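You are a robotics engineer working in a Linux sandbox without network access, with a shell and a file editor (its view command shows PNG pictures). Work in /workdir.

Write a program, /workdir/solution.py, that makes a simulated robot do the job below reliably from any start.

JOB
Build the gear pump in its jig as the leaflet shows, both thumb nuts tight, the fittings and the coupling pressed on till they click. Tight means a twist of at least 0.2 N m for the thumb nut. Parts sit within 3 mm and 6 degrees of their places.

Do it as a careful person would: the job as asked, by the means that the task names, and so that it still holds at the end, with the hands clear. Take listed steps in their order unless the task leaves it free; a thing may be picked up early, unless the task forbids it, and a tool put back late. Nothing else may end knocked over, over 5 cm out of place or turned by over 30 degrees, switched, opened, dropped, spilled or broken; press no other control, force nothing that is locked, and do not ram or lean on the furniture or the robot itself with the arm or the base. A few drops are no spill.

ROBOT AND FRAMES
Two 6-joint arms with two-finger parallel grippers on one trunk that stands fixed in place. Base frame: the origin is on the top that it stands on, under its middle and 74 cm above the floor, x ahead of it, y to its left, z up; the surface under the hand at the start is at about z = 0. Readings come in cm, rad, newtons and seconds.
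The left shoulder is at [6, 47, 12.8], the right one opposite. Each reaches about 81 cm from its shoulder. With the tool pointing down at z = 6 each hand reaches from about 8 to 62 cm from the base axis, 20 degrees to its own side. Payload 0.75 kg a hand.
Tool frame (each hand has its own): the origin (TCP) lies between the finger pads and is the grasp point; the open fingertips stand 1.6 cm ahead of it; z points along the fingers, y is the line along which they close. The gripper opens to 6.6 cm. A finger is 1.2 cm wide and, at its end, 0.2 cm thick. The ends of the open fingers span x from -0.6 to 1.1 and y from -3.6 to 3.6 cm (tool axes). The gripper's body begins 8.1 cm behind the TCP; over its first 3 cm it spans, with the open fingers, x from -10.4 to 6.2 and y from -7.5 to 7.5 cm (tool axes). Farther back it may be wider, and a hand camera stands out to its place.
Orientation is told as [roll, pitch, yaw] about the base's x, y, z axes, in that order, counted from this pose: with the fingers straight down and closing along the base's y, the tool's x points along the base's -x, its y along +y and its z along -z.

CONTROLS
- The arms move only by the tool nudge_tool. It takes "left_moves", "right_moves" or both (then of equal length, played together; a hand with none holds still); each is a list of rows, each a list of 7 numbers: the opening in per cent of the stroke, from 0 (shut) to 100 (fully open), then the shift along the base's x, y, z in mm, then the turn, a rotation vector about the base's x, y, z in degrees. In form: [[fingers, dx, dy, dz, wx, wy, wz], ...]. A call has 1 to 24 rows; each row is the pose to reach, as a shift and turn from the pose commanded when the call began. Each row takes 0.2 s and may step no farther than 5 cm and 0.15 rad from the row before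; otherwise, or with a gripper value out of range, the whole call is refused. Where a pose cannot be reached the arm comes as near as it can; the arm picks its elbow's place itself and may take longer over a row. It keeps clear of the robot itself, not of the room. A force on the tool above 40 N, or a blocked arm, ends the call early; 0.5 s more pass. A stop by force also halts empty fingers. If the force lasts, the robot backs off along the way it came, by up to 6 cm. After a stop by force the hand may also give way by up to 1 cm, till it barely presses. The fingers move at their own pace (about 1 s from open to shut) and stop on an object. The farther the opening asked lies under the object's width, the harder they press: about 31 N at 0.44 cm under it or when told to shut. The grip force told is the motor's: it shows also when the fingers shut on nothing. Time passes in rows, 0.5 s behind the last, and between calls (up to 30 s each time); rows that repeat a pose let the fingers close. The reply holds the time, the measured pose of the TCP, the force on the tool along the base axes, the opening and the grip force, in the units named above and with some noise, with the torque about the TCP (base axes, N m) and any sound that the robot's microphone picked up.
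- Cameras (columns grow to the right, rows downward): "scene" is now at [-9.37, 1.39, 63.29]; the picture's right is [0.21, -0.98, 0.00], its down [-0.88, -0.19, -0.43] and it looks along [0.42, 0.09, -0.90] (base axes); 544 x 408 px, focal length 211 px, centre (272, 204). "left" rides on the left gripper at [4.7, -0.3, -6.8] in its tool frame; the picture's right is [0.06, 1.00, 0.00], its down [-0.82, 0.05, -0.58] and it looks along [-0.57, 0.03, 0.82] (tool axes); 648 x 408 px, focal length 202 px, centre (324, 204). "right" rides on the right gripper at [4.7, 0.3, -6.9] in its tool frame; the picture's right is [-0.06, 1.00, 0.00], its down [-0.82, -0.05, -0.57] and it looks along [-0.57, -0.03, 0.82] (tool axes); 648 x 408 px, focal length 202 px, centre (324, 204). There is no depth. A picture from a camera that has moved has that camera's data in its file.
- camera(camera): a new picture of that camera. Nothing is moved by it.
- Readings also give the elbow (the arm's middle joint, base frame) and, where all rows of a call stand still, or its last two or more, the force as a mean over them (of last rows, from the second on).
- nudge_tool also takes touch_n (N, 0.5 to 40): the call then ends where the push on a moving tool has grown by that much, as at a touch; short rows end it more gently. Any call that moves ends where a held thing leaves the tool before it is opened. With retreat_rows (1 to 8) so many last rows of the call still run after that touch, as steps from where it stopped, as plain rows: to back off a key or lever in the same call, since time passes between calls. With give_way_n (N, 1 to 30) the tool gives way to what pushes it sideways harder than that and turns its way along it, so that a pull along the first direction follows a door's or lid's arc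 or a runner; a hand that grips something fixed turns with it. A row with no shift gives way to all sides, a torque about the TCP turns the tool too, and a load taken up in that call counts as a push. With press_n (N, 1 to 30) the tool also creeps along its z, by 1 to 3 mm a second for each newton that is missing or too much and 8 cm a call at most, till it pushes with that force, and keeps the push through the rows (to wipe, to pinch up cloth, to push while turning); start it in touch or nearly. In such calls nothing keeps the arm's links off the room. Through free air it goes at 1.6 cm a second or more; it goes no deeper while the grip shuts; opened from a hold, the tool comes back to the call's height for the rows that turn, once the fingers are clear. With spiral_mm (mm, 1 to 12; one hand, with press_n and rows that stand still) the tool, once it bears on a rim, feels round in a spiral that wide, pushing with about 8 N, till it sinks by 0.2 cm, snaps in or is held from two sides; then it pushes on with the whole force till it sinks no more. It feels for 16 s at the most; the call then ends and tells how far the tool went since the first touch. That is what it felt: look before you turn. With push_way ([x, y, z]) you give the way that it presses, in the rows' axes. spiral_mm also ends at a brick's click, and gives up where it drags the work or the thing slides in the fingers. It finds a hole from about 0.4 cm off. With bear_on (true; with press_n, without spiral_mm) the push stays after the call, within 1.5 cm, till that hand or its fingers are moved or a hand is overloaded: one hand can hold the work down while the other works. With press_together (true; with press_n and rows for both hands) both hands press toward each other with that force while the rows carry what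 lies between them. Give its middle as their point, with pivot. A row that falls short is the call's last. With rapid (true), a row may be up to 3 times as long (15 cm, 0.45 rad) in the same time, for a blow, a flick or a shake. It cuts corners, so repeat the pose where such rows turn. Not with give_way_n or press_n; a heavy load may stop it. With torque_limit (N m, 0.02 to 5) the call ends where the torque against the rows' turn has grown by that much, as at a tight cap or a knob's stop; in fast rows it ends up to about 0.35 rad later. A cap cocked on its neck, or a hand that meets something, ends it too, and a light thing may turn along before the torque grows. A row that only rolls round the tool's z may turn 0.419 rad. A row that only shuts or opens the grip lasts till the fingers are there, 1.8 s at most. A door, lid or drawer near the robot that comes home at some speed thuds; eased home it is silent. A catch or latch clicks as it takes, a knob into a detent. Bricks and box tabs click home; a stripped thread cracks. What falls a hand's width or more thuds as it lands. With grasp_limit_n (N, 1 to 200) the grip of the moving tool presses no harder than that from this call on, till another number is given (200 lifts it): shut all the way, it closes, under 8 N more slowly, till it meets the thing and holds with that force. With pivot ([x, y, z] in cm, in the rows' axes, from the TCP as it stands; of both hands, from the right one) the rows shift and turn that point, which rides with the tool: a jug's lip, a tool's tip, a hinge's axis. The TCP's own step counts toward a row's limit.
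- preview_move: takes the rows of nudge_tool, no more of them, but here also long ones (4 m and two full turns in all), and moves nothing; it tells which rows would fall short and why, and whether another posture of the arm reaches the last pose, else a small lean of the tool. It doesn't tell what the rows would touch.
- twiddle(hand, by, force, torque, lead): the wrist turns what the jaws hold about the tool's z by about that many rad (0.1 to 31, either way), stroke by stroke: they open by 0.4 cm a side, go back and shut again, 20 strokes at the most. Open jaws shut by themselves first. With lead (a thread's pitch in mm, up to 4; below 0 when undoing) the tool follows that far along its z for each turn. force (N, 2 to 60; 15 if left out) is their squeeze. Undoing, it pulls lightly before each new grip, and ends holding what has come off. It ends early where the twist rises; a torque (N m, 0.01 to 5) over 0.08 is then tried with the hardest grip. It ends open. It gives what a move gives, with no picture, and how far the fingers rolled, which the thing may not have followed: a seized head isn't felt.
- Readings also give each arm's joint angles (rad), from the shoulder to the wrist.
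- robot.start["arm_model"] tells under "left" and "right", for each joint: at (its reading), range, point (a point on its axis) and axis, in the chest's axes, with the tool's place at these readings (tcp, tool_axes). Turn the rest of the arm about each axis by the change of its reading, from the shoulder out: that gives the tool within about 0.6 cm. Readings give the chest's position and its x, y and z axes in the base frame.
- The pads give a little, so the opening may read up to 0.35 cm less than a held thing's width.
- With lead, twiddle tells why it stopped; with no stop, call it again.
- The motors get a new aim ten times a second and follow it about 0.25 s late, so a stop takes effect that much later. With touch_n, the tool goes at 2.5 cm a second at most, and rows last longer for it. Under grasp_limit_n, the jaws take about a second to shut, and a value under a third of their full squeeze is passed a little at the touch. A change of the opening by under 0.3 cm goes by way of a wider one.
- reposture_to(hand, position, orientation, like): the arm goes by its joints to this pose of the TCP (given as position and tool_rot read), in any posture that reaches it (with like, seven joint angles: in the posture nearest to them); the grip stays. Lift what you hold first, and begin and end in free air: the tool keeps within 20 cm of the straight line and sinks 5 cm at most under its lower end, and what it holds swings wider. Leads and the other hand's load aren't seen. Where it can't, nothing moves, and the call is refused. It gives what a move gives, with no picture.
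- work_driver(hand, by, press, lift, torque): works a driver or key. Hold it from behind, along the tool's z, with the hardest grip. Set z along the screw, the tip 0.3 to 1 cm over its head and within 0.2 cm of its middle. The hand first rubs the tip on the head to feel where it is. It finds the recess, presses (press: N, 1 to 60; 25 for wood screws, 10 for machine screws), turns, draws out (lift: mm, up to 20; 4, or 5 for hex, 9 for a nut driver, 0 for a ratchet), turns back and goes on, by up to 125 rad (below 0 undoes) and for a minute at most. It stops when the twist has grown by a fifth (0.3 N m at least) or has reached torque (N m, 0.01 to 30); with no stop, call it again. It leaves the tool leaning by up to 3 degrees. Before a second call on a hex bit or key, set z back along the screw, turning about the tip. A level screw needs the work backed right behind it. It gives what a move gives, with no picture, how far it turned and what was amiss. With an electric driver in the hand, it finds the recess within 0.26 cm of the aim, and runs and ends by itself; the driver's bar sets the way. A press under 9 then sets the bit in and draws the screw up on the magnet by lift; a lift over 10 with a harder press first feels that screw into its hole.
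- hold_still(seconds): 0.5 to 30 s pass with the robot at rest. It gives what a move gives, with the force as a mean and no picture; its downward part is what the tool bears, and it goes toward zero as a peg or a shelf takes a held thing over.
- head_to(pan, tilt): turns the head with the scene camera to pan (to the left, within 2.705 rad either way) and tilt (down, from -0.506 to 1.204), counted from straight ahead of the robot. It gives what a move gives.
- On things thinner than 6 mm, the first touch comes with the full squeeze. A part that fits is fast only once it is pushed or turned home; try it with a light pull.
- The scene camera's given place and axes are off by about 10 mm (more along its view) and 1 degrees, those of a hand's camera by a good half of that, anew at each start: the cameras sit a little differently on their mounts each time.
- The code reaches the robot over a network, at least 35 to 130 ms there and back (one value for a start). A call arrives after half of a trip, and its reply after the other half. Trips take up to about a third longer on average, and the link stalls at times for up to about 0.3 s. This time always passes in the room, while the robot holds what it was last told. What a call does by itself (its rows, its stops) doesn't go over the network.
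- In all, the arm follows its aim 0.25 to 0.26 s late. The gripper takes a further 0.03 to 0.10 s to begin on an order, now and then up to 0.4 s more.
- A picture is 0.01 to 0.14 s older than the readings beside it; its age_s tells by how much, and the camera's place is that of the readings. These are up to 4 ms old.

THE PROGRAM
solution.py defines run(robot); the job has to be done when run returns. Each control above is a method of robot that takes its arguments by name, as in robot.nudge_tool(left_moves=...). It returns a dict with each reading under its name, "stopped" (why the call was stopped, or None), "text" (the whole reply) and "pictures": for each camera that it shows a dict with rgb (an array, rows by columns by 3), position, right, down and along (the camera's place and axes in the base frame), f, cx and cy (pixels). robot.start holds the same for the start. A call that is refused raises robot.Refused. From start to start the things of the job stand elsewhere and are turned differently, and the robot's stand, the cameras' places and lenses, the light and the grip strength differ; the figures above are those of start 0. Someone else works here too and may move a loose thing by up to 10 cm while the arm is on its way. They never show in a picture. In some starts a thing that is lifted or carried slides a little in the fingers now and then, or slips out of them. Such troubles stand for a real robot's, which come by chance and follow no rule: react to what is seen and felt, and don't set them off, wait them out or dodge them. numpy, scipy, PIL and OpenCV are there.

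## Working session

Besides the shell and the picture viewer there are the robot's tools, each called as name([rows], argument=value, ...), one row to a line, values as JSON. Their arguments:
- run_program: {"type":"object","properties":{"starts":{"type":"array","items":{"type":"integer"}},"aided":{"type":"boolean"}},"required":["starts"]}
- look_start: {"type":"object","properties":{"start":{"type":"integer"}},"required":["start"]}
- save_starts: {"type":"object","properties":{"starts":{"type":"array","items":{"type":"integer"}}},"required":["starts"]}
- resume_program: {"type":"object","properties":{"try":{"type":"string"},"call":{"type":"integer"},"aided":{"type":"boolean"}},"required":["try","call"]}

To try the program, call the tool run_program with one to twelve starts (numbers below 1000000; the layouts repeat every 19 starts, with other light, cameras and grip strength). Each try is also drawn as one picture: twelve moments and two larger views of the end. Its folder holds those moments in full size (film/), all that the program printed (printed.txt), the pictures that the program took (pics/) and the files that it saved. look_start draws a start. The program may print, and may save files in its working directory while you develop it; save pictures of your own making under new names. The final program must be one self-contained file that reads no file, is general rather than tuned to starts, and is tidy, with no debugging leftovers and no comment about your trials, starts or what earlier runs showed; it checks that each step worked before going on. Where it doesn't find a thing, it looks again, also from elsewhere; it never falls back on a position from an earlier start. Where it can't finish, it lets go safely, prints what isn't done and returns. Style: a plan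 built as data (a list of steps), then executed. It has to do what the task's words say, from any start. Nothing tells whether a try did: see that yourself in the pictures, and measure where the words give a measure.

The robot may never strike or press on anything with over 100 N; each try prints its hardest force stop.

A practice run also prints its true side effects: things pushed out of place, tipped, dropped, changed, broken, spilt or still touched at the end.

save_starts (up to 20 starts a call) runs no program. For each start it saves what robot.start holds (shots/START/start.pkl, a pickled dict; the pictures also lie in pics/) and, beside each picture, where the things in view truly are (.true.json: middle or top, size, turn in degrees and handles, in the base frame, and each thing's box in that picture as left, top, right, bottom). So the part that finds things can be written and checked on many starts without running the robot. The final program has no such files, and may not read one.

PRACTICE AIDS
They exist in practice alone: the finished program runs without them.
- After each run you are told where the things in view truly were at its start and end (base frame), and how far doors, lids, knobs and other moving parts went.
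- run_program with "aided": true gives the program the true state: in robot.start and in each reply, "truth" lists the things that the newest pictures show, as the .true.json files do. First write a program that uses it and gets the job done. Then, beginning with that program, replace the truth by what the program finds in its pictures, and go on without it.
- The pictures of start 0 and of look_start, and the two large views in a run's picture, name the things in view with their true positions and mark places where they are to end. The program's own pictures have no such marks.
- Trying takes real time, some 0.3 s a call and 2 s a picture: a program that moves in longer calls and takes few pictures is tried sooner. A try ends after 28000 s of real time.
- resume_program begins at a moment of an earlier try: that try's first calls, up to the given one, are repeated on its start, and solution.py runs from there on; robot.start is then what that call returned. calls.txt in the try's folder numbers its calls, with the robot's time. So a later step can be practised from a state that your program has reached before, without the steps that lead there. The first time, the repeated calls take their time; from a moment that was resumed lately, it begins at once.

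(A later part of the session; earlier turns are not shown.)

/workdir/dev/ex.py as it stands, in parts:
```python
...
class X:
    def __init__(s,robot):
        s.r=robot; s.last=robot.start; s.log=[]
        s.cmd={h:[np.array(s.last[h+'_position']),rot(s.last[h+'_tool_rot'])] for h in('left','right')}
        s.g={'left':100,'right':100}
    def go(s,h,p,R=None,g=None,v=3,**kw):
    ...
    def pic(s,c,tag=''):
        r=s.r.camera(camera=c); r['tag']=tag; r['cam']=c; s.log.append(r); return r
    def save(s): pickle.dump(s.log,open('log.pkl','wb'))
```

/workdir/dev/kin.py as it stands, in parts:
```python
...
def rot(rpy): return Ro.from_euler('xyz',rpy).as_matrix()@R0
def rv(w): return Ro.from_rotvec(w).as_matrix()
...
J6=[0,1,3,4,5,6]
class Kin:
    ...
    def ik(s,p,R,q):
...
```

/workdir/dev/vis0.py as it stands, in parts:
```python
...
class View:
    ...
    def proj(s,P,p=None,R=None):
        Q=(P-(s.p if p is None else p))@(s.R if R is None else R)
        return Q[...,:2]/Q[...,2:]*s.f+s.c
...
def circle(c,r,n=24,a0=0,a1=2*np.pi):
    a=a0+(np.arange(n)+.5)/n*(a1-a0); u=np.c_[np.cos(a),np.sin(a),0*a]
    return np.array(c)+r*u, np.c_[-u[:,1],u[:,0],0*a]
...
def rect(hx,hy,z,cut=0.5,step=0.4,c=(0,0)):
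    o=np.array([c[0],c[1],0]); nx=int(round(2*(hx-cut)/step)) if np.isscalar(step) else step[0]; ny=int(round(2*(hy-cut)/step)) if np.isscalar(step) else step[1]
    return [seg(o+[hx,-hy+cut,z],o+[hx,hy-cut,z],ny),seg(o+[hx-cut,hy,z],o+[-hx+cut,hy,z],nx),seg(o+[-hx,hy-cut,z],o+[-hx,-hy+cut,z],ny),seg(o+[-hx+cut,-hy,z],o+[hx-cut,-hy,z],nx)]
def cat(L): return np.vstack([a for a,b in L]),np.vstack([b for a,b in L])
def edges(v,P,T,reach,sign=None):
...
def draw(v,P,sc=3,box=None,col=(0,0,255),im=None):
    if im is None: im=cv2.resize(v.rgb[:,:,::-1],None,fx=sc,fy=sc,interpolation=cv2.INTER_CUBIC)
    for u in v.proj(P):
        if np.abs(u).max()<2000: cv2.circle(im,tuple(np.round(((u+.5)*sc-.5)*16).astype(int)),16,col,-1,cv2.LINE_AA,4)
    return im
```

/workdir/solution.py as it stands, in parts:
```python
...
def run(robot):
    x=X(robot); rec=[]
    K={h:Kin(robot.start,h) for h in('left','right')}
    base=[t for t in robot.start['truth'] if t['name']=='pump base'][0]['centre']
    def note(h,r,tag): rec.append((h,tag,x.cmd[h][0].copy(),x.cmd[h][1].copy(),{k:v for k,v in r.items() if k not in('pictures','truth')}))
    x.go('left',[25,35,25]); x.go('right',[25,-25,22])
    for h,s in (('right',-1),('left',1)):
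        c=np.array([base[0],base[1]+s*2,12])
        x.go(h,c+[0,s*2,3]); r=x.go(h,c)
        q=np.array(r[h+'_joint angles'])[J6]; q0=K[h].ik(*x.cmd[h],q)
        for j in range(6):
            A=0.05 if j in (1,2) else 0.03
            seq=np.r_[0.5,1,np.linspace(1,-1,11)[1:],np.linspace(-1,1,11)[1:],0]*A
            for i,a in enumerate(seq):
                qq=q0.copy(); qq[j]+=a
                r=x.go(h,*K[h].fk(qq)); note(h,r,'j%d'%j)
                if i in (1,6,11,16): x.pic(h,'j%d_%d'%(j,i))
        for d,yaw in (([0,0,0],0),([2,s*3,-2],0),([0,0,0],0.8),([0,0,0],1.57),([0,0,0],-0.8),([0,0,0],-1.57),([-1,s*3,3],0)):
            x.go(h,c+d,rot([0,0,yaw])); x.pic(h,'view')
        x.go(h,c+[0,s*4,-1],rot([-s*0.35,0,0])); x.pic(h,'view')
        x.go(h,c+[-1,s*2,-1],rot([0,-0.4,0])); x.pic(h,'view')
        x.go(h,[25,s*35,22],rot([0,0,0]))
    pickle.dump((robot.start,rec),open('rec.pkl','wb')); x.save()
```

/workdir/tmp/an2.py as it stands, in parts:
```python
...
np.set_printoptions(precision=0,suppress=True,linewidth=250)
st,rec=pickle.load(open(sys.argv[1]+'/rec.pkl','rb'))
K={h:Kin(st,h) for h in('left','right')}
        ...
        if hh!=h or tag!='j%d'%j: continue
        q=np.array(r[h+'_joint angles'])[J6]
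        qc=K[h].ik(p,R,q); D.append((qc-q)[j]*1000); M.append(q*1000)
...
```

View /workdir/tmp/a.png

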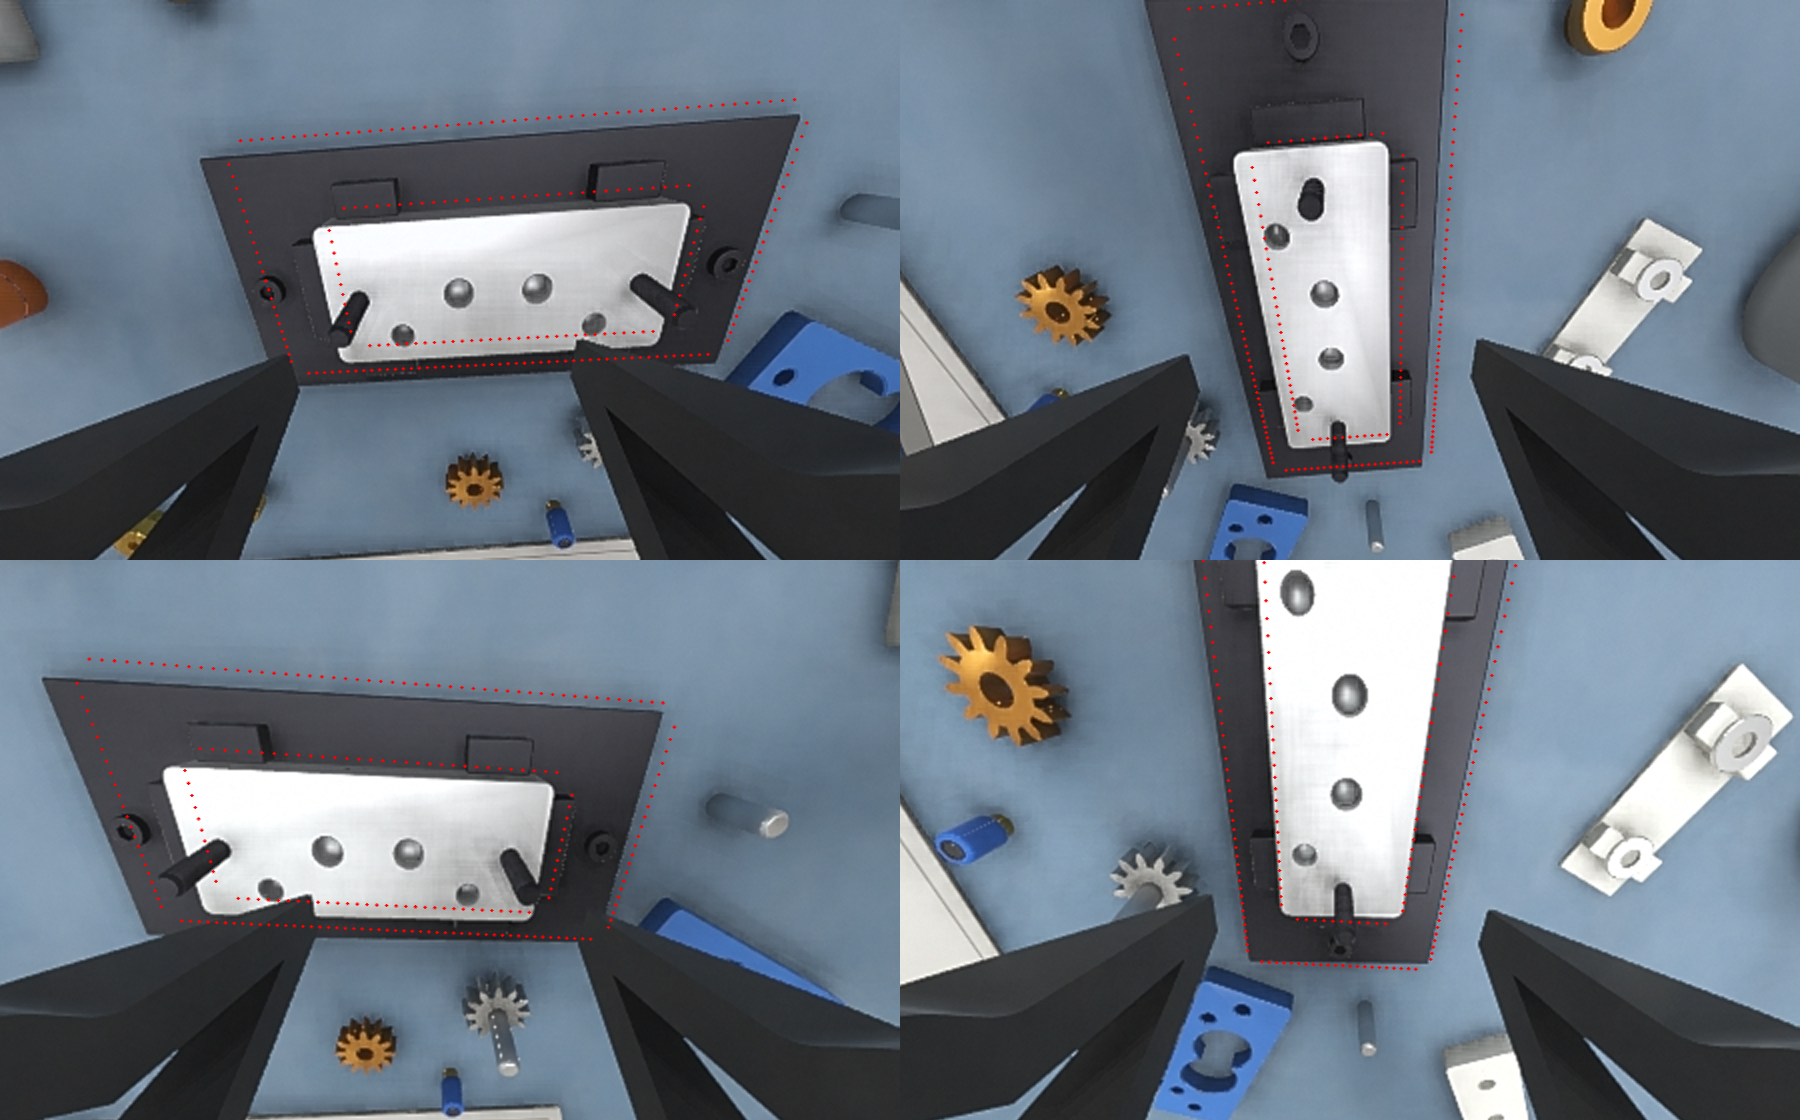

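```bash
cd /workdir; cat > tmp/an3.py <<'E'
import sys,pickle; sys.path.insert(0,'dev')
from vis0 import *
from scipy.optimize import least_squares
np.set_printoptions(precision=2,suppress=True,linewidth=250)
run=sys.argv[1]
L=pickle.load(open(run+'/log.pkl','rb')); st,_=pickle.load(open(run+'/rec.pkl','rb'))
B=np.array([t for t in st['truth'] if t['name']=='pump base'][0]['centre']); B[2]=0
V=[View(r['pictures'][r['cam']]) for r in L]
def model(g,holes=True):
    zt,jx,jy,rh,yh,rd,xd,yd,hx,hy=g[:10]
    A=rect(hx,hy,zt,step=(11,30)); J=rect(jx,jy,0.8,step=(15,35))
    H=[circle([0,s*yh,zt],rh,16) for s in(1,-1)]+[circle([xd,s*yd,zt],rd,14) for s in(1,-1)]
    P,T=cat(A+J+(H if holes else []))
    sg=np.r_[np.ones(82),-np.ones(100),-np.ones(60 if holes else 0)]
    return P+B,T,sg
g=np.array([2.6,4.9,10.7,0.58,1.5,0.48,1.55,3.9,2.7,6.7])
def pose(v,x): return v.p0+x[:3], rv(x[3:])@v.R0
def meas(v,g,reach,holes=True):
    P,T,sg=model(g,holes)
    uv=v.proj(P); t=v.proj(P+T*0.01)-uv; t/=np.linalg.norm(t,axis=1)[:,None]; n=np.c_[-t[:,1],t[:,0]]
    inward=np.c_[-T[:,1],T[:,0],0*T[:,0]]; k=np.sign(((v.proj(P+inward*0.01)-uv)*n).sum(1))
    return edges(v,P,T,reach,sg*k)
def fitv(v,x,g):
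    for reach in (20,12,6,3,2):
        v.p,v.R=pose(v,x); u,n,ok,b=meas(v,g,reach,reach<5); P=model(g,reach<5)[0]
        x=least_squares(lambda x: np.r_[((v.proj(P,*pose(v,x))-u)*n).sum(1)[ok],x[:3]/3,x[3:]/0.15],x,loss='cauchy',f_scale=reach/5).x
    v.p,v.R=pose(v,x); return x
X=[fitv(v,np.zeros(6),g) for v in V]
sel=[i for i,r in enumerate(L) if r['tag']=='view']
for it in range(3):
    M=[meas(V[i],g,2.5) for i in sel]
    def res(z):
        gg=z[:10]; P=model(gg)[0]; o=[[(gg[9]-6.7)*300]]
        for k,i in enumerate(sel):
            u,n,ok,b=M[k]; o.append(((V[i].proj(P,*pose(V[i],z[10+6*k:16+6*k]))-u)*n).sum(1)[ok])
        return np.concatenate(o)
    r=least_squares(res,np.r_[g,np.concatenate([X[i] for i in sel])],loss='cauchy',f_scale=0.3,max_nfev=15)
    g=r.x[:10]; print(np.round(g,3).tolist(),np.median(np.abs(r.fun)))
    for k,i in enumerate(sel): X[i]=r.x[10+6*k:16+6*k]; V[i].p,V[i].R=pose(V[i],X[i])
X=[fitv(v,x,g) for v,x in zip(V,X)]
out=[]
for v,x,r in zip(V,X,L):
    h=r['cam']; pt=np.array(r[h+'_position']); dR=rv(x[3:])
    dt=v.p+dR@(pt-v.p0)-pt
    u,n,ok,b=meas(v,g,2); e=((v.proj(model(g)[0])-u)*n).sum(1)[ok]
    print(h[0],f"{r['tag']:6s}",'dcam',x[:3]*10,'drot',np.degrees(x[3:]),'dtcp',dt*10,'res %.2f'%np.median(np.abs(e)),ok.sum())
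    out.append((h,r['tag'],np.array(r[h+'_joint angles']),pt,rot(r[h+'_tool_rot']),v.p0,v.R0,v.p,v.R))
pickle.dump(out,open(run+'/poses.pkl','wb'))
ims=[draw(V[sel[i]],model(g)[0],2)[:560,200:1100] for i in (0,3,9,12)]
cv2.imwrite('tmp/a.png',np.vstack([np.hstack(ims[:2]),np.hstack(ims[2:])]))
E
time python3 tmp/an3.py runs/006_start3
```

```text
[3.075, 4.999, 11.0, 0.579, 1.52, 0.474, 1.588, 3.901, 2.703, 6.7] 0.11675206045250447
[3.087, 5.004, 11.004, 0.58, 1.52, 0.477, 1.593, 3.902, 2.702, 6.7] 0.09536379867725417
[3.088, 5.004, 11.005, 0.58, 1.52, 0.477, 1.593, 3.902, 2.702, 6.7] 0.09445773163377366Traceback (most recent call last):
  File "/workdir/tmp/an3.py", line 43, in <module>
    h=r['cam']; pt=np.array(r[h+'_position']); dR=rv(x[3:])
                            ~^^^^^^^^^^^^^^^
KeyError: 'right_position'

real	0m29.230s
user	0m32.800s
sys	0m0.965s
```

```bash
cd /workdir; python3 - <<'E'
import pickle
L=pickle.load(open('runs/006_start3/log.pkl','rb'))
print({k:v for k,v in L[0].items() if k not in('pictures','truth')}, {k:v for k,v in L[0]['pictures']['right'].items() if k!='rgb'})
E
python3 - <<'E'
s=open('/workdir/tmp/an3.py').read()
s=s.replace("h=r['cam']; pt=np.array(r[h+'_position']);","h=r['cam']; v0=View(st['pictures'][h]); Rt=v.R0@v0.R.T@rot(st[h+'_tool_rot']); pt=v.p0+v.R0@v0.R.T@(np.array(st[h+'_position'])-v0.p); ")
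s=s.replace("np.array(r[h+'_joint angles']),pt,rot(r[h+'_tool_rot'])","None,pt,Rt")
s=s.replace("g=np.array([2.6,4.9,10.7,0.58,1.5,0.48,1.55,3.9,2.7,6.7])","g=np.array([3.09,5,11,0.58,1.52,0.477,1.6,3.9,2.7,6.7])").replace("range(3):","range(1):")
open('/workdir/tmp/an3.py','w').write(s)
E
python3 tmp/an3.py runs/006_start3; python3 tmp/an3.py runs/006_start13 | grep -v ' j[0345]'
```

```text
{'stopped': None, 'text': 'taken', 'taken': '', 'tag': 'j0_1', 'cam': 'right'} {'position': array([20.41, -2.56, 19.6 ]), 'right': array([ 0.0298,  0.9996, -0.    ]), 'down': array([ 0.8209, -0.0244,  0.5705]), 'along': array([ 0.5702, -0.017 , -0.8213]), 'f': 202.2, 'cx': 324.0, 'cy': 204.0, 'age_s': 0.022}
[3.088, 5.004, 11.005, 0.58, 1.52, 0.477, 1.593, 3.902, 2.702, 6.7] 0.09670988183797263
r j0_1   dcam [-3.2   3.14  1.03] drot [ 0.82  0.78 -0.04] dtcp [-4.14  4.1   0.39] res 0.14 222
r j0_6   dcam [-2.92  3.37  1.58] drot [ 0.8   0.8  -0.02] dtcp [-3.88  4.32  0.9 ] res 0.09 230
r j0_11  dcam [-2.94  3.42  1.65] drot [ 0.82  0.77 -0.06] dtcp [-3.87  4.36  0.97] res 0.09 239
r j0_16  dcam [-2.92  3.14  1.42] drot [ 0.83  0.84 -0.05] dtcp [-3.93  4.1   0.71] res 0.09 233
r j1_1   dcam [-2.81  3.07  1.52] drot [ 0.83  0.87 -0.08] dtcp [-3.87  4.01  0.76] res 0.09 211
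r j1_6   dcam [-2.68  3.18  1.62] drot [ 0.81  0.9  -0.09] dtcp [-3.79  4.08  0.83] res 0.10 212
r j1_11  dcam [-3.09  3.21  1.26] drot [ 0.78  0.78 -0.02] dtcp [-4.02  4.12  0.61] res 0.09 239
r j1_16  dcam [-2.95  3.05  1.38] drot [ 0.8   0.81 -0.04] dtcp [-3.92  3.98  0.69] res 0.10 231
r j2_1   dcam [-2.61  3.07  1.18] drot [ 0.84  0.89 -0.15] dtcp [-3.72  3.98  0.39] res 0.08 201
r j2_6   dcam [-2.42  3.2   1.56] drot [ 0.82  0.9  -0.09] dtcp [-3.52  4.12  0.78] res 0.10 219
r j2_11  dcam [-3.07  3.11  1.63] drot [ 0.83  0.8  -0.  ] dtcp [-4.02  4.1   0.96] res 0.08 236
r j2_16  dcam [-2.68  3.21  1.34] drot [ 0.82  0.86 -0.06] dtcp [-3.72  4.15  0.6 ] res 0.09 227
r j3_1   dcam [-2.6   3.19  1.42] drot [ 0.79  0.81 -0.06] dtcp [-3.59  4.12  0.75] res 0.10 214
r j3_6   dcam [-2.74  3.07  1.52] drot [ 0.83  0.87 -0.08] dtcp [-3.79  4.01  0.77] res 0.09 223
r j3_11  dcam [-2.84  3.01  1.37] drot [ 0.82  0.86 -0.05] dtcp [-3.86  3.93  0.6 ] res 0.09 234
r j3_16  dcam [-2.74  3.1   1.54] drot [ 0.86  0.86 -0.07] dtcp [-3.78  4.08  0.8 ] res 0.09 223
r j4_1   dcam [-2.67  2.91  1.52] drot [ 0.84  0.88 -0.07] dtcp [-3.75  3.89  0.75] res 0.10 216
r j4_6   dcam [-2.76  3.17  1.67] drot [ 0.82  0.87 -0.06] dtcp [-3.81  4.12  0.92] res 0.09 224
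r j4_11  dcam [-2.57  3.21  1.61] drot [ 0.82  0.83 -0.04] dtcp [-3.57  4.16  0.9 ] res 0.08 228
r j4_16  dcam [-2.8   3.02  1.71] drot [ 0.87  0.85 -0.04] dtcp [-3.82  4.04  0.98] res 0.10 227
r j5_1   dcam [-2.76  3.2   1.35] drot [ 0.85  0.85 -0.05] dtcp [-3.79  4.17  0.61] res 0.09 229
r j5_6   dcam [-2.73  3.    1.55] drot [ 0.82  0.86 -0.03] dtcp [-3.77  3.96  0.81] res 0.09 227
r j5_11  dcam [-2.68  3.13  1.51] drot [ 0.8   0.87 -0.04] dtcp [-3.72  4.07  0.78] res 0.10 227
r j5_16  dcam [-2.74  3.21  1.7 ] drot [ 0.83  0.86 -0.04] dtcp [-3.78  4.18  0.96] res 0.09 228
r view   dcam [-2.72  3.2   1.5 ] drot [ 0.81  0.86 -0.05] dtcp [-3.75  4.13  0.76] res 0.09 225
r view   dcam [-2.7   3.27  1.69] drot [ 0.8   0.85 -0.15] dtcp [-3.73  4.11  0.96] res 0.10 235
r view   dcam [-4.74  0.55  1.08] drot [ 0.49  0.85 -0.03] dtcp [-5.74  1.12  0.86] res 0.09 222
r view   dcam [-4.25 -2.77  0.44] drot [ 0.28  0.47 -0.05] dtcp [-4.78 -2.44  0.66] res 0.09 226
r view   dcam [0.33 3.74 1.71] drot [ 1.1   0.56 -0.02] dtcp [-0.34  5.04  0.72] res 0.09 213
r view   dcam [2.97 1.59 1.47] drot [1.17 0.3  0.01] dtcp [2.62 2.98 0.5 ] res 0.09 196
r view   dcam [-3.07  3.13  1.03] drot [ 0.87  0.76 -0.03] dtcp [-3.98  4.15  0.36] res 0.11 236
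r view   dcam [-2.17  3.03  3.15] drot [ 0.8   0.54 -0.24] dtcp [-2.7   3.75  3.  ] res 0.09 230
r view   dcam [-2.85  2.87 -0.01] drot [0.43 1.2  0.04] dtcp [-3.79  3.26 -1.48] res 0.11 212
l j0_1   dcam [-1.    3.68  4.41] drot [ 1.47  1.18 -0.93] dtcp [-2.39  4.71  3.52] res 0.12 203
l j0_6   dcam [-1.    3.17  5.2 ] drot [ 1.49  1.25 -0.92] dtcp [-2.46  4.23  4.29] res 0.10 222
l j0_11  dcam [-1.19  3.1   5.05] drot [ 1.42  1.27 -0.94] dtcp [-2.65  4.06  4.14] res 0.10 236
l j0_16  dcam [-1.17  3.38  5.08] drot [ 1.46  1.26 -0.92] dtcp [-2.63  4.41  4.16] res 0.10 227
l j1_1   dcam [-0.65  3.02  5.44] drot [ 1.44  1.36 -0.88] dtcp [-2.2   4.08  4.53] res 0.08 204
l j1_6   dcam [-1.02  3.01  5.2 ] drot [ 1.42  1.35 -0.91] dtcp [-2.57  4.02  4.27] res 0.10 205
l j1_11  dcam [-1.15  3.19  4.88] drot [ 1.47  1.29 -0.94] dtcp [-2.66  4.2   3.9 ] res 0.10 231
l j1_16  dcam [-1.14  3.11  5.07] drot [ 1.51  1.25 -0.94] dtcp [-2.6   4.17  4.13] res 0.10 228
l j2_1   dcam [-0.57  2.86  5.5 ] drot [ 1.4   1.4  -0.84] dtcp [-2.17  3.92  4.62] res 0.11 190
l j2_6   dcam [-1.15  3.22  5.36] drot [ 1.46  1.3  -0.92] dtcp [-2.65  4.26  4.47] res 0.10 211
l j2_11  dcam [-1.19  3.27  4.76] drot [ 1.47  1.25 -0.93] dtcp [-2.64  4.28  3.81] res 0.09 228
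l j2_16  dcam [-0.82  3.11  5.28] drot [ 1.43  1.35 -0.91] dtcp [-2.38  4.13  4.34] res 0.09 210
l j3_1   dcam [-0.52  3.23  5.15] drot [ 1.42  1.33 -0.94] dtcp [-2.09  4.26  4.25] res 0.10 207
l j3_6   dcam [-0.93  3.13  5.12] drot [ 1.41  1.32 -0.92] dtcp [-2.46  4.11  4.19] res 0.10 214
l j3_11  dcam [-0.9   3.28  5.04] drot [ 1.47  1.34 -0.86] dtcp [-2.42  4.33  4.07] res 0.09 226
l j3_16  dcam [-0.96  3.12  5.07] drot [ 1.47  1.28 -0.88] dtcp [-2.43  4.19  4.17] res 0.08 218
l j4_1   dcam [-0.91  3.    5.27] drot [ 1.45  1.33 -0.92] dtcp [-2.42  4.04  4.39] res 0.11 215
l j4_6   dcam [-0.56  3.21  4.96] drot [ 1.42  1.38 -0.92] dtcp [-2.16  4.21  3.98] res 0.09 220
l j4_11  dcam [-0.91  3.28  5.37] drot [ 1.45  1.35 -0.93] dtcp [-2.49  4.28  4.36] res 0.09 223
l j4_16  dcam [-0.74  2.93  5.14] drot [ 1.47  1.3  -0.9 ] dtcp [-2.26  3.99  4.2 ] res 0.09 221
l j5_1   dcam [-0.94  3.32  4.94] drot [ 1.44  1.33 -0.9 ] dtcp [-2.46  4.34  4.03] res 0.08 222
l j5_6   dcam [-0.97  3.07  5.06] drot [ 1.45  1.29 -0.9 ] dtcp [-2.46  4.1   4.15] res 0.10 220
l j5_11  dcam [-1.    3.23  5.16] drot [ 1.43  1.3  -0.9 ] dtcp [-2.52  4.24  4.2 ] res 0.10 223
l j5_16  dcam [-0.98  3.11  5.04] drot [ 1.47  1.26 -0.89] dtcp [-2.44  4.17  4.14] res 0.09 222
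l view   dcam [-0.81  3.08  4.85] drot [ 1.44  1.33 -0.92] dtcp [-2.35  4.08  3.88] res 0.09 219
l view   dcam [-0.89  3.05  5.57] drot [ 1.4   1.43 -0.79] dtcp [-2.56  4.12  4.56] res 0.12 230
l view   dcam [0.68 0.57 3.54] drot [ 1.4   1.65 -0.89] dtcp [-0.69  1.74  3.55] res 0.10 206
l view   dcam [ 3.29 -0.03  2.54] drot [ 1.08  1.66 -0.89] dtcp [2.12 1.25 3.52] res 0.09 188
l view   dcam [-0.25  6.25  5.51] drot [ 1.3   0.97 -0.91] dtcp [-1.91  7.3   4.26] res 0.07 215
l view   dcam [2.34 8.03 5.08] drot [ 0.92  0.87 -0.93] dtcp [0.55 9.15 4.34] res 0.09 240
l view   dcam [-1.46  2.9   4.66] drot [ 1.43  1.25 -0.95] dtcp [-2.9   3.86  3.76] res 0.11 226
l view   dcam [-1.16  4.03  4.7 ] drot [ 1.26  0.98 -0.79] dtcp [-2.56  4.86  3.49] res 0.10 225
l view   dcam [-0.76  4.04  1.59] drot [2.19 1.03 0.14] dtcp [-1.58  5.93  0.45] res 0.09 208
[3.087, 5.005, 11.004, 0.582, 1.519, 0.479, 1.594, 3.902, 2.701, 6.7] 0.09599616853298357
r j1_1   dcam [ 6.26 -3.49 -6.43] drot [0.39 2.64 1.7 ] dtcp [ 3.2  -1.68 -8.53] res 0.10 195
r j1_6   dcam [ 6.63 -3.52 -6.95] drot [0.31 2.79 1.74] dtcp [ 3.36 -1.77 -9.15] res 0.08 201
r j1_11  dcam [ 6.66 -2.96 -7.05] drot [0.3  2.6  1.87] dtcp [ 3.57 -1.1  -9.14] res 0.11 224
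r j1_16  dcam [ 6.76 -3.29 -6.87] drot [0.35 2.66 1.83] dtcp [ 3.61 -1.41 -9.  ] res 0.10 218
r j2_1   dcam [ 6.34 -3.5  -6.75] drot [0.43 2.82 1.62] dtcp [ 3.09 -1.74 -8.95] res 0.10 186
r j2_6   dcam [ 6.6  -3.81 -7.71] drot [0.2  2.85 1.73] dtcp [ 3.27 -2.22 -9.95] res 0.09 201
r j2_11  dcam [ 6.56 -3.31 -6.88] drot [0.24 2.62 1.89] dtcp [ 3.44 -1.5  -9.  ] res 0.10 225
r j2_16  dcam [ 6.57 -3.1  -6.49] drot [0.44 2.63 1.79] dtcp [ 3.48 -1.15 -8.6 ] res 0.09 213
r view   dcam [ 6.46 -3.18 -7.21] drot [0.28 2.68 1.74] dtcp [ 3.31 -1.45 -9.35] res 0.10 208
r view   dcam [ 6.59 -2.3  -6.77] drot [0.41 2.68 1.51] dtcp [ 3.42 -0.61 -8.92] res 0.12 224
r view   dcam [ 4.81  0.28 -7.58] drot [-0.06  2.37  1.6 ] dtcp [ 1.03  1.13 -8.97] res 0.12 220
r view   dcam [ 0.75  1.45 -8.49] drot [-0.25  1.89  1.73] dtcp [-2.94  1.14 -8.69] res 0.08 221
r view   dcam [ 5.02 -6.98 -7.35] drot [0.75 2.41 2.03] dtcp [ 3.45 -4.99 -9.14] res 0.08 201
r view   dcam [ 1.65 -8.57 -8.35] drot [0.86 2.   2.14] dtcp [ 1.12 -7.63 -9.01] res 0.10 180
r view   dcam [ 6.25 -2.24 -7.05] drot [0.34 2.71 1.51] dtcp [ 3.06 -0.63 -9.22] res 0.10 216
r view   dcam [ 7.44  1.91 -5.2 ] drot [0.01 1.67 1.53] dtcp [ 4.98  3.14 -6.54] res 0.11 222
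r view   dcam [10.22 -3.69 -6.47] drot [-0.84  2.79  0.9 ] dtcp [ 7.99 -3.27 -9.8 ] res 0.11 199
l j1_1   dcam [-1.72  1.39 11.46] drot [-0.49  1.59 -2.04] dtcp [-3.49 -0.77 10.2 ] res 0.09 193
l j1_6   dcam [-1.92  1.15 10.96] drot [-0.38  1.64 -2.08] dtcp [-3.76 -0.91  9.67] res 0.11 198
l j1_11  dcam [-2.01  1.28 10.95] drot [-0.27  1.58 -2.16] dtcp [-3.86 -0.75  9.69] res 0.09 219
l j1_16  dcam [-1.98  1.71 11.17] drot [-0.34  1.49 -2.14] dtcp [-3.72 -0.4   9.97] res 0.10 216
l j2_1   dcam [-1.47  0.54 11.51] drot [-0.53  1.74 -2.01] dtcp [-3.37 -1.62 10.15] res 0.11 184
l j2_6   dcam [-1.85  1.71 10.97] drot [-0.39  1.66 -2.08] dtcp [-3.72 -0.37  9.66] res 0.11 200
l j2_11  dcam [-2.09  1.75 11.15] drot [-0.37  1.46 -2.17] dtcp [-3.81 -0.42  9.98] res 0.10 221
l j2_16  dcam [-1.94  1.31 11.33] drot [-0.38  1.54 -2.11] dtcp [-3.7  -0.79 10.11] res 0.09 205
l view   dcam [-1.98  1.28 11.04] drot [-0.36  1.56 -2.1 ] dtcp [-3.76 -0.79  9.8 ] res 0.09 209
l view   dcam [-2.09  0.14 11.67] drot [-0.42  1.61 -2.  ] dtcp [-3.91 -1.91 10.4 ] res 0.12 223
l view   dcam [-0.18  0.51 10.57] drot [-0.49  1.38 -2.51] dtcp [-0.29 -1.41  9.54] res 0.08 209
l view   dcam [1.1  0.47 9.58] drot [-0.25  1.28 -2.29] dtcp [1.5  0.27 9.42] res 0.09 188
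l view   dcam [-2.73  3.55 10.5 ] drot [-0.28  1.56 -1.91] dtcp [-5.67  2.14  9.77] res 0.08 214
l view   dcam [-1.57  5.7   9.76] drot [-0.29  1.51 -1.95] dtcp [-4.93  5.37  9.99] res 0.09 217
l view   dcam [-2.83  1.13 10.49] drot [-0.35  1.46 -2.38] dtcp [-4.5  -1.16  9.33] res 0.08 211
l view   dcam [-2.13  2.44 12.18] drot [-0.2   0.4  -2.06] dtcp [-3.32  0.6  11.94] res 0.11 221
l view   dcam [-4.22  2.68  8.07] drot [ 0.69  1.92 -1.26] dtcp [-5.72  1.73  5.8 ] res 0.11 227
```

```bash
cd /workdir; cat > solution.py <<'E'
import sys; sys.path.insert(0,'/workdir/dev')
from ex import *
from kin import Kin,J6
def run(robot):
    x=X(robot)
    K={h:Kin(robot.start,h) for h in('left','right')}
    base=np.array([t for t in robot.start['truth'] if t['name']=='pump base'][0]['centre'])
    rng=np.random.default_rng(1)
    x.go('left',[22,38,22]); x.go('right',[22,-38,22],rot([0,0,0]))
    for h,s in (('right',-1),('left',1)):
        n=0; yaw0=0
        while n<22:
            p=np.array([rng.uniform(10,39),s*rng.uniform(-4,34),rng.uniform(11,20)])
            d=base-p; dist=np.hypot(*d[:2])
            if dist>27 or np.hypot(*p[:2])<17: continue
            yaw=np.arctan2(d[1],d[0])+rng.uniform(-0.3,0.3) if dist>6 else rng.uniform(-2,2)
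            if yaw*s>1.5: yaw-=s*2*np.pi
            if abs(yaw)>3.6: continue
            R=Ro.from_rotvec(np.r_[rng.normal(size=2)*0.2,0]).as_matrix()@rot([0,0,yaw])
            w=p-20*R[:,2]-[6,s*47,12.8]
            if np.linalg.norm(w)>58: continue
            q=K[h].ik(p,R,[0.8,0.2,1.4,0,1.5,0.8+yaw*s])
            if abs(q[5])>2.8 or abs(q[4])>2.0 or abs(q[3])>1: continue
            if abs(yaw-yaw0)>2.5: x.go(h,(x.cmd[h][0]+p)/2,rot([0,0,(yaw+yaw0)/2]))
            x.go(h,p,R,v=4); yaw0=yaw; r=x.pic(h,'view'); r['q']=x.last[h+'_joint angles']; n+=1
        x.go(h,[22,s*25,22],rot([0,0,yaw0/2])); x.go(h,[22,s*38,22],rot([0,0,0]))
    x.go('left',[26,12,18],rot([0,0,0]))
    x.go('right',[26,-6,22],rot([0,0,1.57])); x.go('right',[26,-3,20],rot([0,-0.7,1.57]))
    for yaw,g in ((0,100),(1.57,100),(1.57,20),(-1.57,20)):
        if yaw<0: x.go('left',[26,12,18],rot([0,0,0]))
        x.go('left',[26,12,18],rot([0,0,yaw]),g=g); robot.hold_still(seconds=1.5)
        r=x.pic('right','finger'); r['read']=robot.hold_still(seconds=0.5)
    for g in (0,15,40,70,100):
        x.go('left',[26,12,18],g=g); x.go('right',[26,-3,20],g=g); a=robot.hold_still(seconds=1.5)
        for h in('left','right'): x.pic(h,'grip')['read']=a
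    pickle.dump((robot.start,None),open('rec.pkl','wb')); x.save()
E
```

```text
(no output)
```

run_program(starts=[13,1,5,14], aided=true)

```text
start 13: the program ran to its end; ended at 175 s after 143 calls; force stops 0; side effects: none; picture: runs/007_start13/film.png
truly, at the start (base frame, cm): dowel middle [18.9, 27.8, 2.3], turned -104.0 degrees; idler axle middle [18.0, 4.7, 1.9], turned 154.0 degrees; drive gear middle [20.0, 12.3, 3.1], turned -18.0 degrees; idler gear middle [4.5, 24.3, 0.7], turned 35.0 degrees; gear housing middle [27.0, 41.1, 0.8], turned 3.0 degrees; pump cover middle [31.9, 29.1, 0.6], turned -96.0 degrees; flanged bush middle [5.1, -27.2, 1.0], turned 123.0 degrees; small washer middle [10.7, -1.8, 1.4], turned -66.0 degrees; small washer middle [12.9, -6.6, 1.4], turned -66.0 degrees; outlet fitting middle [29.8, -12.3, 1.6], turned -98.0 degrees; thumb nut middle [33.3, 3.2, 1.2], turned 29.0 degrees; thumb nut middle [28.9, -28.5, 1.2], turned -86.0 degrees; drive coupling middle [40.5, -25.6, 1.5], turned 12.0 degrees; pump base middle [26.5, 4.0, 3.8], turned -90.0 degrees; ribbed rest middle [11.8, -4.2, 0.6], turned -66.0 degrees; fitting block middle [16.0, -18.5, 0.9], turned -90.0 degrees
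truly, at the end (base frame, cm): dowel middle [19.9, 31.7, 2.3], turned -104.0 degrees; dowel middle [18.9, 27.8, 2.3], turned -104.0 degrees; idler axle middle [18.0, 4.7, 1.9], turned 154.0 degrees; drive gear middle [20.0, 12.3, 3.1], turned -18.0 degrees; idler gear middle [4.5, 24.3, 0.7], turned 35.0 degrees; gear housing middle [27.0, 41.1, 0.8], turned 3.0 degrees; pump cover middle [31.9, 29.1, 0.6], turned -96.0 degrees; flanged bush middle [5.1, -27.2, 1.0], turned 123.0 degrees; small washer middle [12.9, -6.6, 1.4], turned -66.0 degrees; inlet fitting middle [9.7, 8.0, 1.6], turned -165.0 degrees; outlet fitting middle [29.8, -12.3, 1.6], turned -98.0 degrees; thumb nut middle [33.3, 3.2, 1.2], turned 29.0 degrees; thumb nut middle [28.9, -28.5, 1.2], turned -86.0 degrees; drive coupling middle [40.5, -25.6, 1.5], turned 12.0 degrees; pump base middle [26.5, 4.0, 3.8], turned -90.0 degrees; shaft block middle [18.3, 25.3, 0.9], turned -104.0 degrees

start 1: the program ran to its end; ended at 183 s after 140 calls; force stops 0; side effects: none; picture: runs/007_start1/film.png
truly, at the start (base frame, cm): dowel middle [21.8, 31.3, 2.3], turned -79.0 degrees; dowel middle [22.6, 27.3, 2.3], turned -79.0 degrees; drive gear middle [24.5, 41.2, 3.1], turned 176.0 degrees; idler gear middle [44.5, 33.7, 0.7], turned 118.0 degrees; gear housing middle [3.5, 16.1, 0.8], turned -135.0 degrees; pump cover middle [38.4, 19.7, 0.6], turned -92.0 degrees; flanged bush middle [30.9, 16.3, 1.0], turned -149.0 degrees; small washer middle [20.4, 0.6, 1.4], turned -84.0 degrees; small washer middle [20.9, -4.6, 1.4], turned -84.0 degrees; inlet fitting middle [17.5, 10.9, 1.6], turned -36.0 degrees; thumb nut middle [42.7, -18.7, 1.2], turned -67.0 degrees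; thumb nut middle [28.6, -32.9, 1.2], turned -136.0 degrees; drive coupling middle [17.8, -37.6, 1.5], turned -44.0 degrees; pump base middle [31.5, -1.0, 3.8], turned -90.0 degrees; ribbed rest middle [20.7, -2.0, 0.6], turned -84.0 degrees; shaft block middle [23.0, 24.8, 0.9], turned -79.0 degrees
truly, at the end (base frame, cm): dowel middle [21.8, 31.3, 2.3], turned -79.0 degrees; dowel middle [22.6, 27.3, 2.3], turned -79.0 degrees; drive gear middle [24.5, 41.2, 3.1], turned 176.0 degrees; idler gear middle [44.5, 33.7, 0.7], turned 118.0 degrees; gear housing middle [3.5, 16.1, 0.8], turned -135.0 degrees; pump cover middle [38.4, 19.7, 0.6], turned -92.0 degrees; flanged bush middle [30.9, 16.3, 1.0], turned -149.0 degrees; small washer middle [20.4, 0.6, 1.4], turned -84.0 degrees; small washer middle [20.9, -4.6, 1.4], turned -84.0 degrees; inlet fitting middle [17.5, 10.9, 1.6], turned -36.0 degrees; outlet fitting middle [13.7, 2.3, 1.6], turned 150.0 degrees; thumb nut middle [42.7, -18.7, 1.2], turned -67.0 degrees; thumb nut middle [28.6, -32.9, 1.2], turned -136.0 degrees; drive coupling middle [17.8, -37.6, 1.5], turned -44.0 degrees; pump base middle [31.5, -1.0, 3.8], turned -90.0 degrees; ribbed rest middle [20.7, -2.0, 0.6], turned -84.0 degrees

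start 5: the program ran to its end; ended at 182 s after 139 calls; force stops 0; side effects: none; picture: runs/007_start5/film.png
truly, at the start (base frame, cm): idler axle middle [1.7, 27.7, 1.9], turned -118.0 degrees; drive gear middle [8.1, 15.8, 3.1], turned -120.0 degrees; idler gear middle [14.8, -0.9, 0.7], turned 93.0 degrees; gear housing middle [39.7, 0.8, 0.8], turned -91.0 degrees; pump cover middle [35.2, 17.8, 0.6], turned -112.0 degrees; flanged bush middle [40.2, -13.7, 1.0], turned -115.0 degrees; small washer middle [11.1, -11.0, 1.4], turned -60.0 degrees; small washer middle [13.7, -15.5, 1.4], turned -60.0 degrees; inlet fitting middle [-3.2, -25.6, 1.6], turned 62.0 degrees; outlet fitting middle [4.0, -31.5, 1.6], turned -107.0 degrees; thumb nut middle [28.5, -22.7, 1.2], turned -51.0 degrees; thumb nut middle [27.7, -38.1, 1.2], turned -139.0 degrees; drive coupling middle [2.5, -22.0, 1.5], turned 159.0 degrees; pump base middle [26.5, -6.0, 3.8], turned -90.0 degrees; pump leaflet middle [54.8, -8.4, 13.3], turned -90.0 degrees; shaft block middle [20.6, 15.8, 0.9], turned -78.0 degrees
truly, at the end (base frame, cm): dowel middle [19.2, 22.2, 2.3], turned -78.0 degrees; dowel middle [20.1, 18.3, 2.3], turned -78.0 degrees; idler axle middle [1.7, 27.7, 1.9], turned -118.0 degrees; drive gear middle [8.1, 15.8, 3.1], turned -120.0 degrees; idler gear middle [14.8, -0.9, 0.7], turned 93.0 degrees; gear housing middle [39.7, 0.8, 0.8], turned -91.0 degrees; pump cover middle [35.2, 17.8, 0.6], turned -112.0 degrees; flanged bush middle [40.2, -13.7, 1.0], turned -115.0 degrees; small washer middle [11.1, -11.0, 1.4], turned -60.0 degrees; small washer middle [13.7, -15.5, 1.4], turned -60.0 degrees; inlet fitting middle [-3.2,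 -25.6, 1.6], turned 62.0 degrees; outlet fitting middle [4.0, -31.5, 1.6], turned -107.0 degrees; thumb nut middle [28.5, -22.7, 1.2], turned -51.0 degrees; thumb nut middle [27.7, -38.1, 1.2], turned -139.0 degrees; drive coupling middle [2.5, -22.0, 1.5], turned 159.0 degrees; pump base middle [26.5, -6.0, 3.8], turned -90.0 degrees

start 14: the program ran to its end; ended at 177 s after 139 calls; force stops 0; side effects: none; picture: runs/007_start14/film.png
truly, at the start (base frame, cm): idler axle middle [11.1, -18.5, 1.9], turned -17.0 degrees; drive gear middle [32.4, 6.4, 3.1], turned -1.0 degrees; idler gear middle [18.0, -1.6, 0.7], turned 139.0 degrees; gear housing middle [25.5, 20.1, 0.8], turned -102.0 degrees; pump cover middle [38.2, 21.8, 0.6], turned 101.0 degrees; flanged bush middle [38.2, -31.7, 1.0], turned -140.0 degrees; small washer middle [15.0, -7.4, 1.4], turned -90.0 degrees; small washer middle [15.0, -12.6, 1.4], turned -90.0 degrees; inlet fitting middle [37.7, -22.7, 1.6], turned 141.0 degrees; outlet fitting middle [-2.1, -12.1, 1.6], turned 27.0 degrees; thumb nut middle [15.5, -17.8, 1.2], turned 90.0 degrees; thumb nut middle [8.2, -33.6, 1.2], turned -124.0 degrees; drive coupling middle [29.3, -24.2, 1.5], turned -146.0 degrees; pump base middle [26.5, -6.0, 3.8], turned -90.0 degrees; pump leaflet middle [53.9, -9.4, 13.3], turned -95.0 degrees; ribbed rest middle [15.0, -10.0, 0.6], turned -90.0 degrees
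truly, at the end (base frame, cm): dowel middle [15.2, 18.8, 2.3], turned -109.0 degrees; dowel middle [13.8, 15.0, 2.3], turned -109.0 degrees; idler axle middle [11.1, -18.5, 1.9], turned -17.0 degrees; drive gear middle [32.4, 6.4, 3.1], turned -1.0 degrees; idler gear middle [18.0, -1.6, 0.7], turned 139.0 degrees; gear housing middle [25.5, 20.1, 0.8], turned -102.0 degrees; pump cover middle [38.2, 21.8, 0.6], turned 101.0 degrees; flanged bush middle [38.2, -31.7, 1.0], turned -140.0 degrees; small washer middle [15.0, -7.4, 1.4], turned -90.0 degrees; small washer middle [15.0, -12.6, 1.4], turned -90.0 degrees; inlet fitting middle [37.7, -22.7, 1.6], turned 141.0 degrees; outlet fitting middle [-2.1, -12.1, 1.6], turned 27.0 degrees; thumb nut middle [15.5, -17.8, 1.2], turned 90.0 degrees; thumb nut middle [8.2, -33.6, 1.2], turned -124.0 degrees; drive coupling middle [29.3, -24.2, 1.5], turned -146.0 degrees; pump base middle [26.5, -6.0, 3.8], turned -90.0 degrees
```

```bash
cd /workdir; ls -la --time-style=full-iso runs/007*/log.pkl runs/007*/solution.py
```

```text
-rw-r--r-- 1 agent agent 46203015 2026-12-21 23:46:06.666701177 +0000 runs/007_start1/log.pkl
-rw-r--r-- 1 agent agent     2029 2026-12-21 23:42:17.208592664 +0000 runs/007_start1/solution.py
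-rw-r--r-- 1 agent agent 46202861 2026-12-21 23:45:54.106700650 +0000 runs/007_start13/log.pkl
-rw-r--r-- 1 agent agent     2029 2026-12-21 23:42:13.721347114 +0000 runs/007_start13/solution.py
-rw-r--r-- 1 agent agent 46202926 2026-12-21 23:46:00.722700927 +0000 runs/007_start14/log.pkl
-rw-r--r-- 1 agent agent     2029 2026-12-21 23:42:17.077498420 +0000 runs/007_start14/solution.py
-rw-r--r-- 1 agent agent 46202994 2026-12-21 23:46:00.750700929 +0000 runs/007_start5/log.pkl
-rw-r--r-- 1 agent agent     2029 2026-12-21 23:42:16.964186583 +0000 runs/007_start5/solution.py
```

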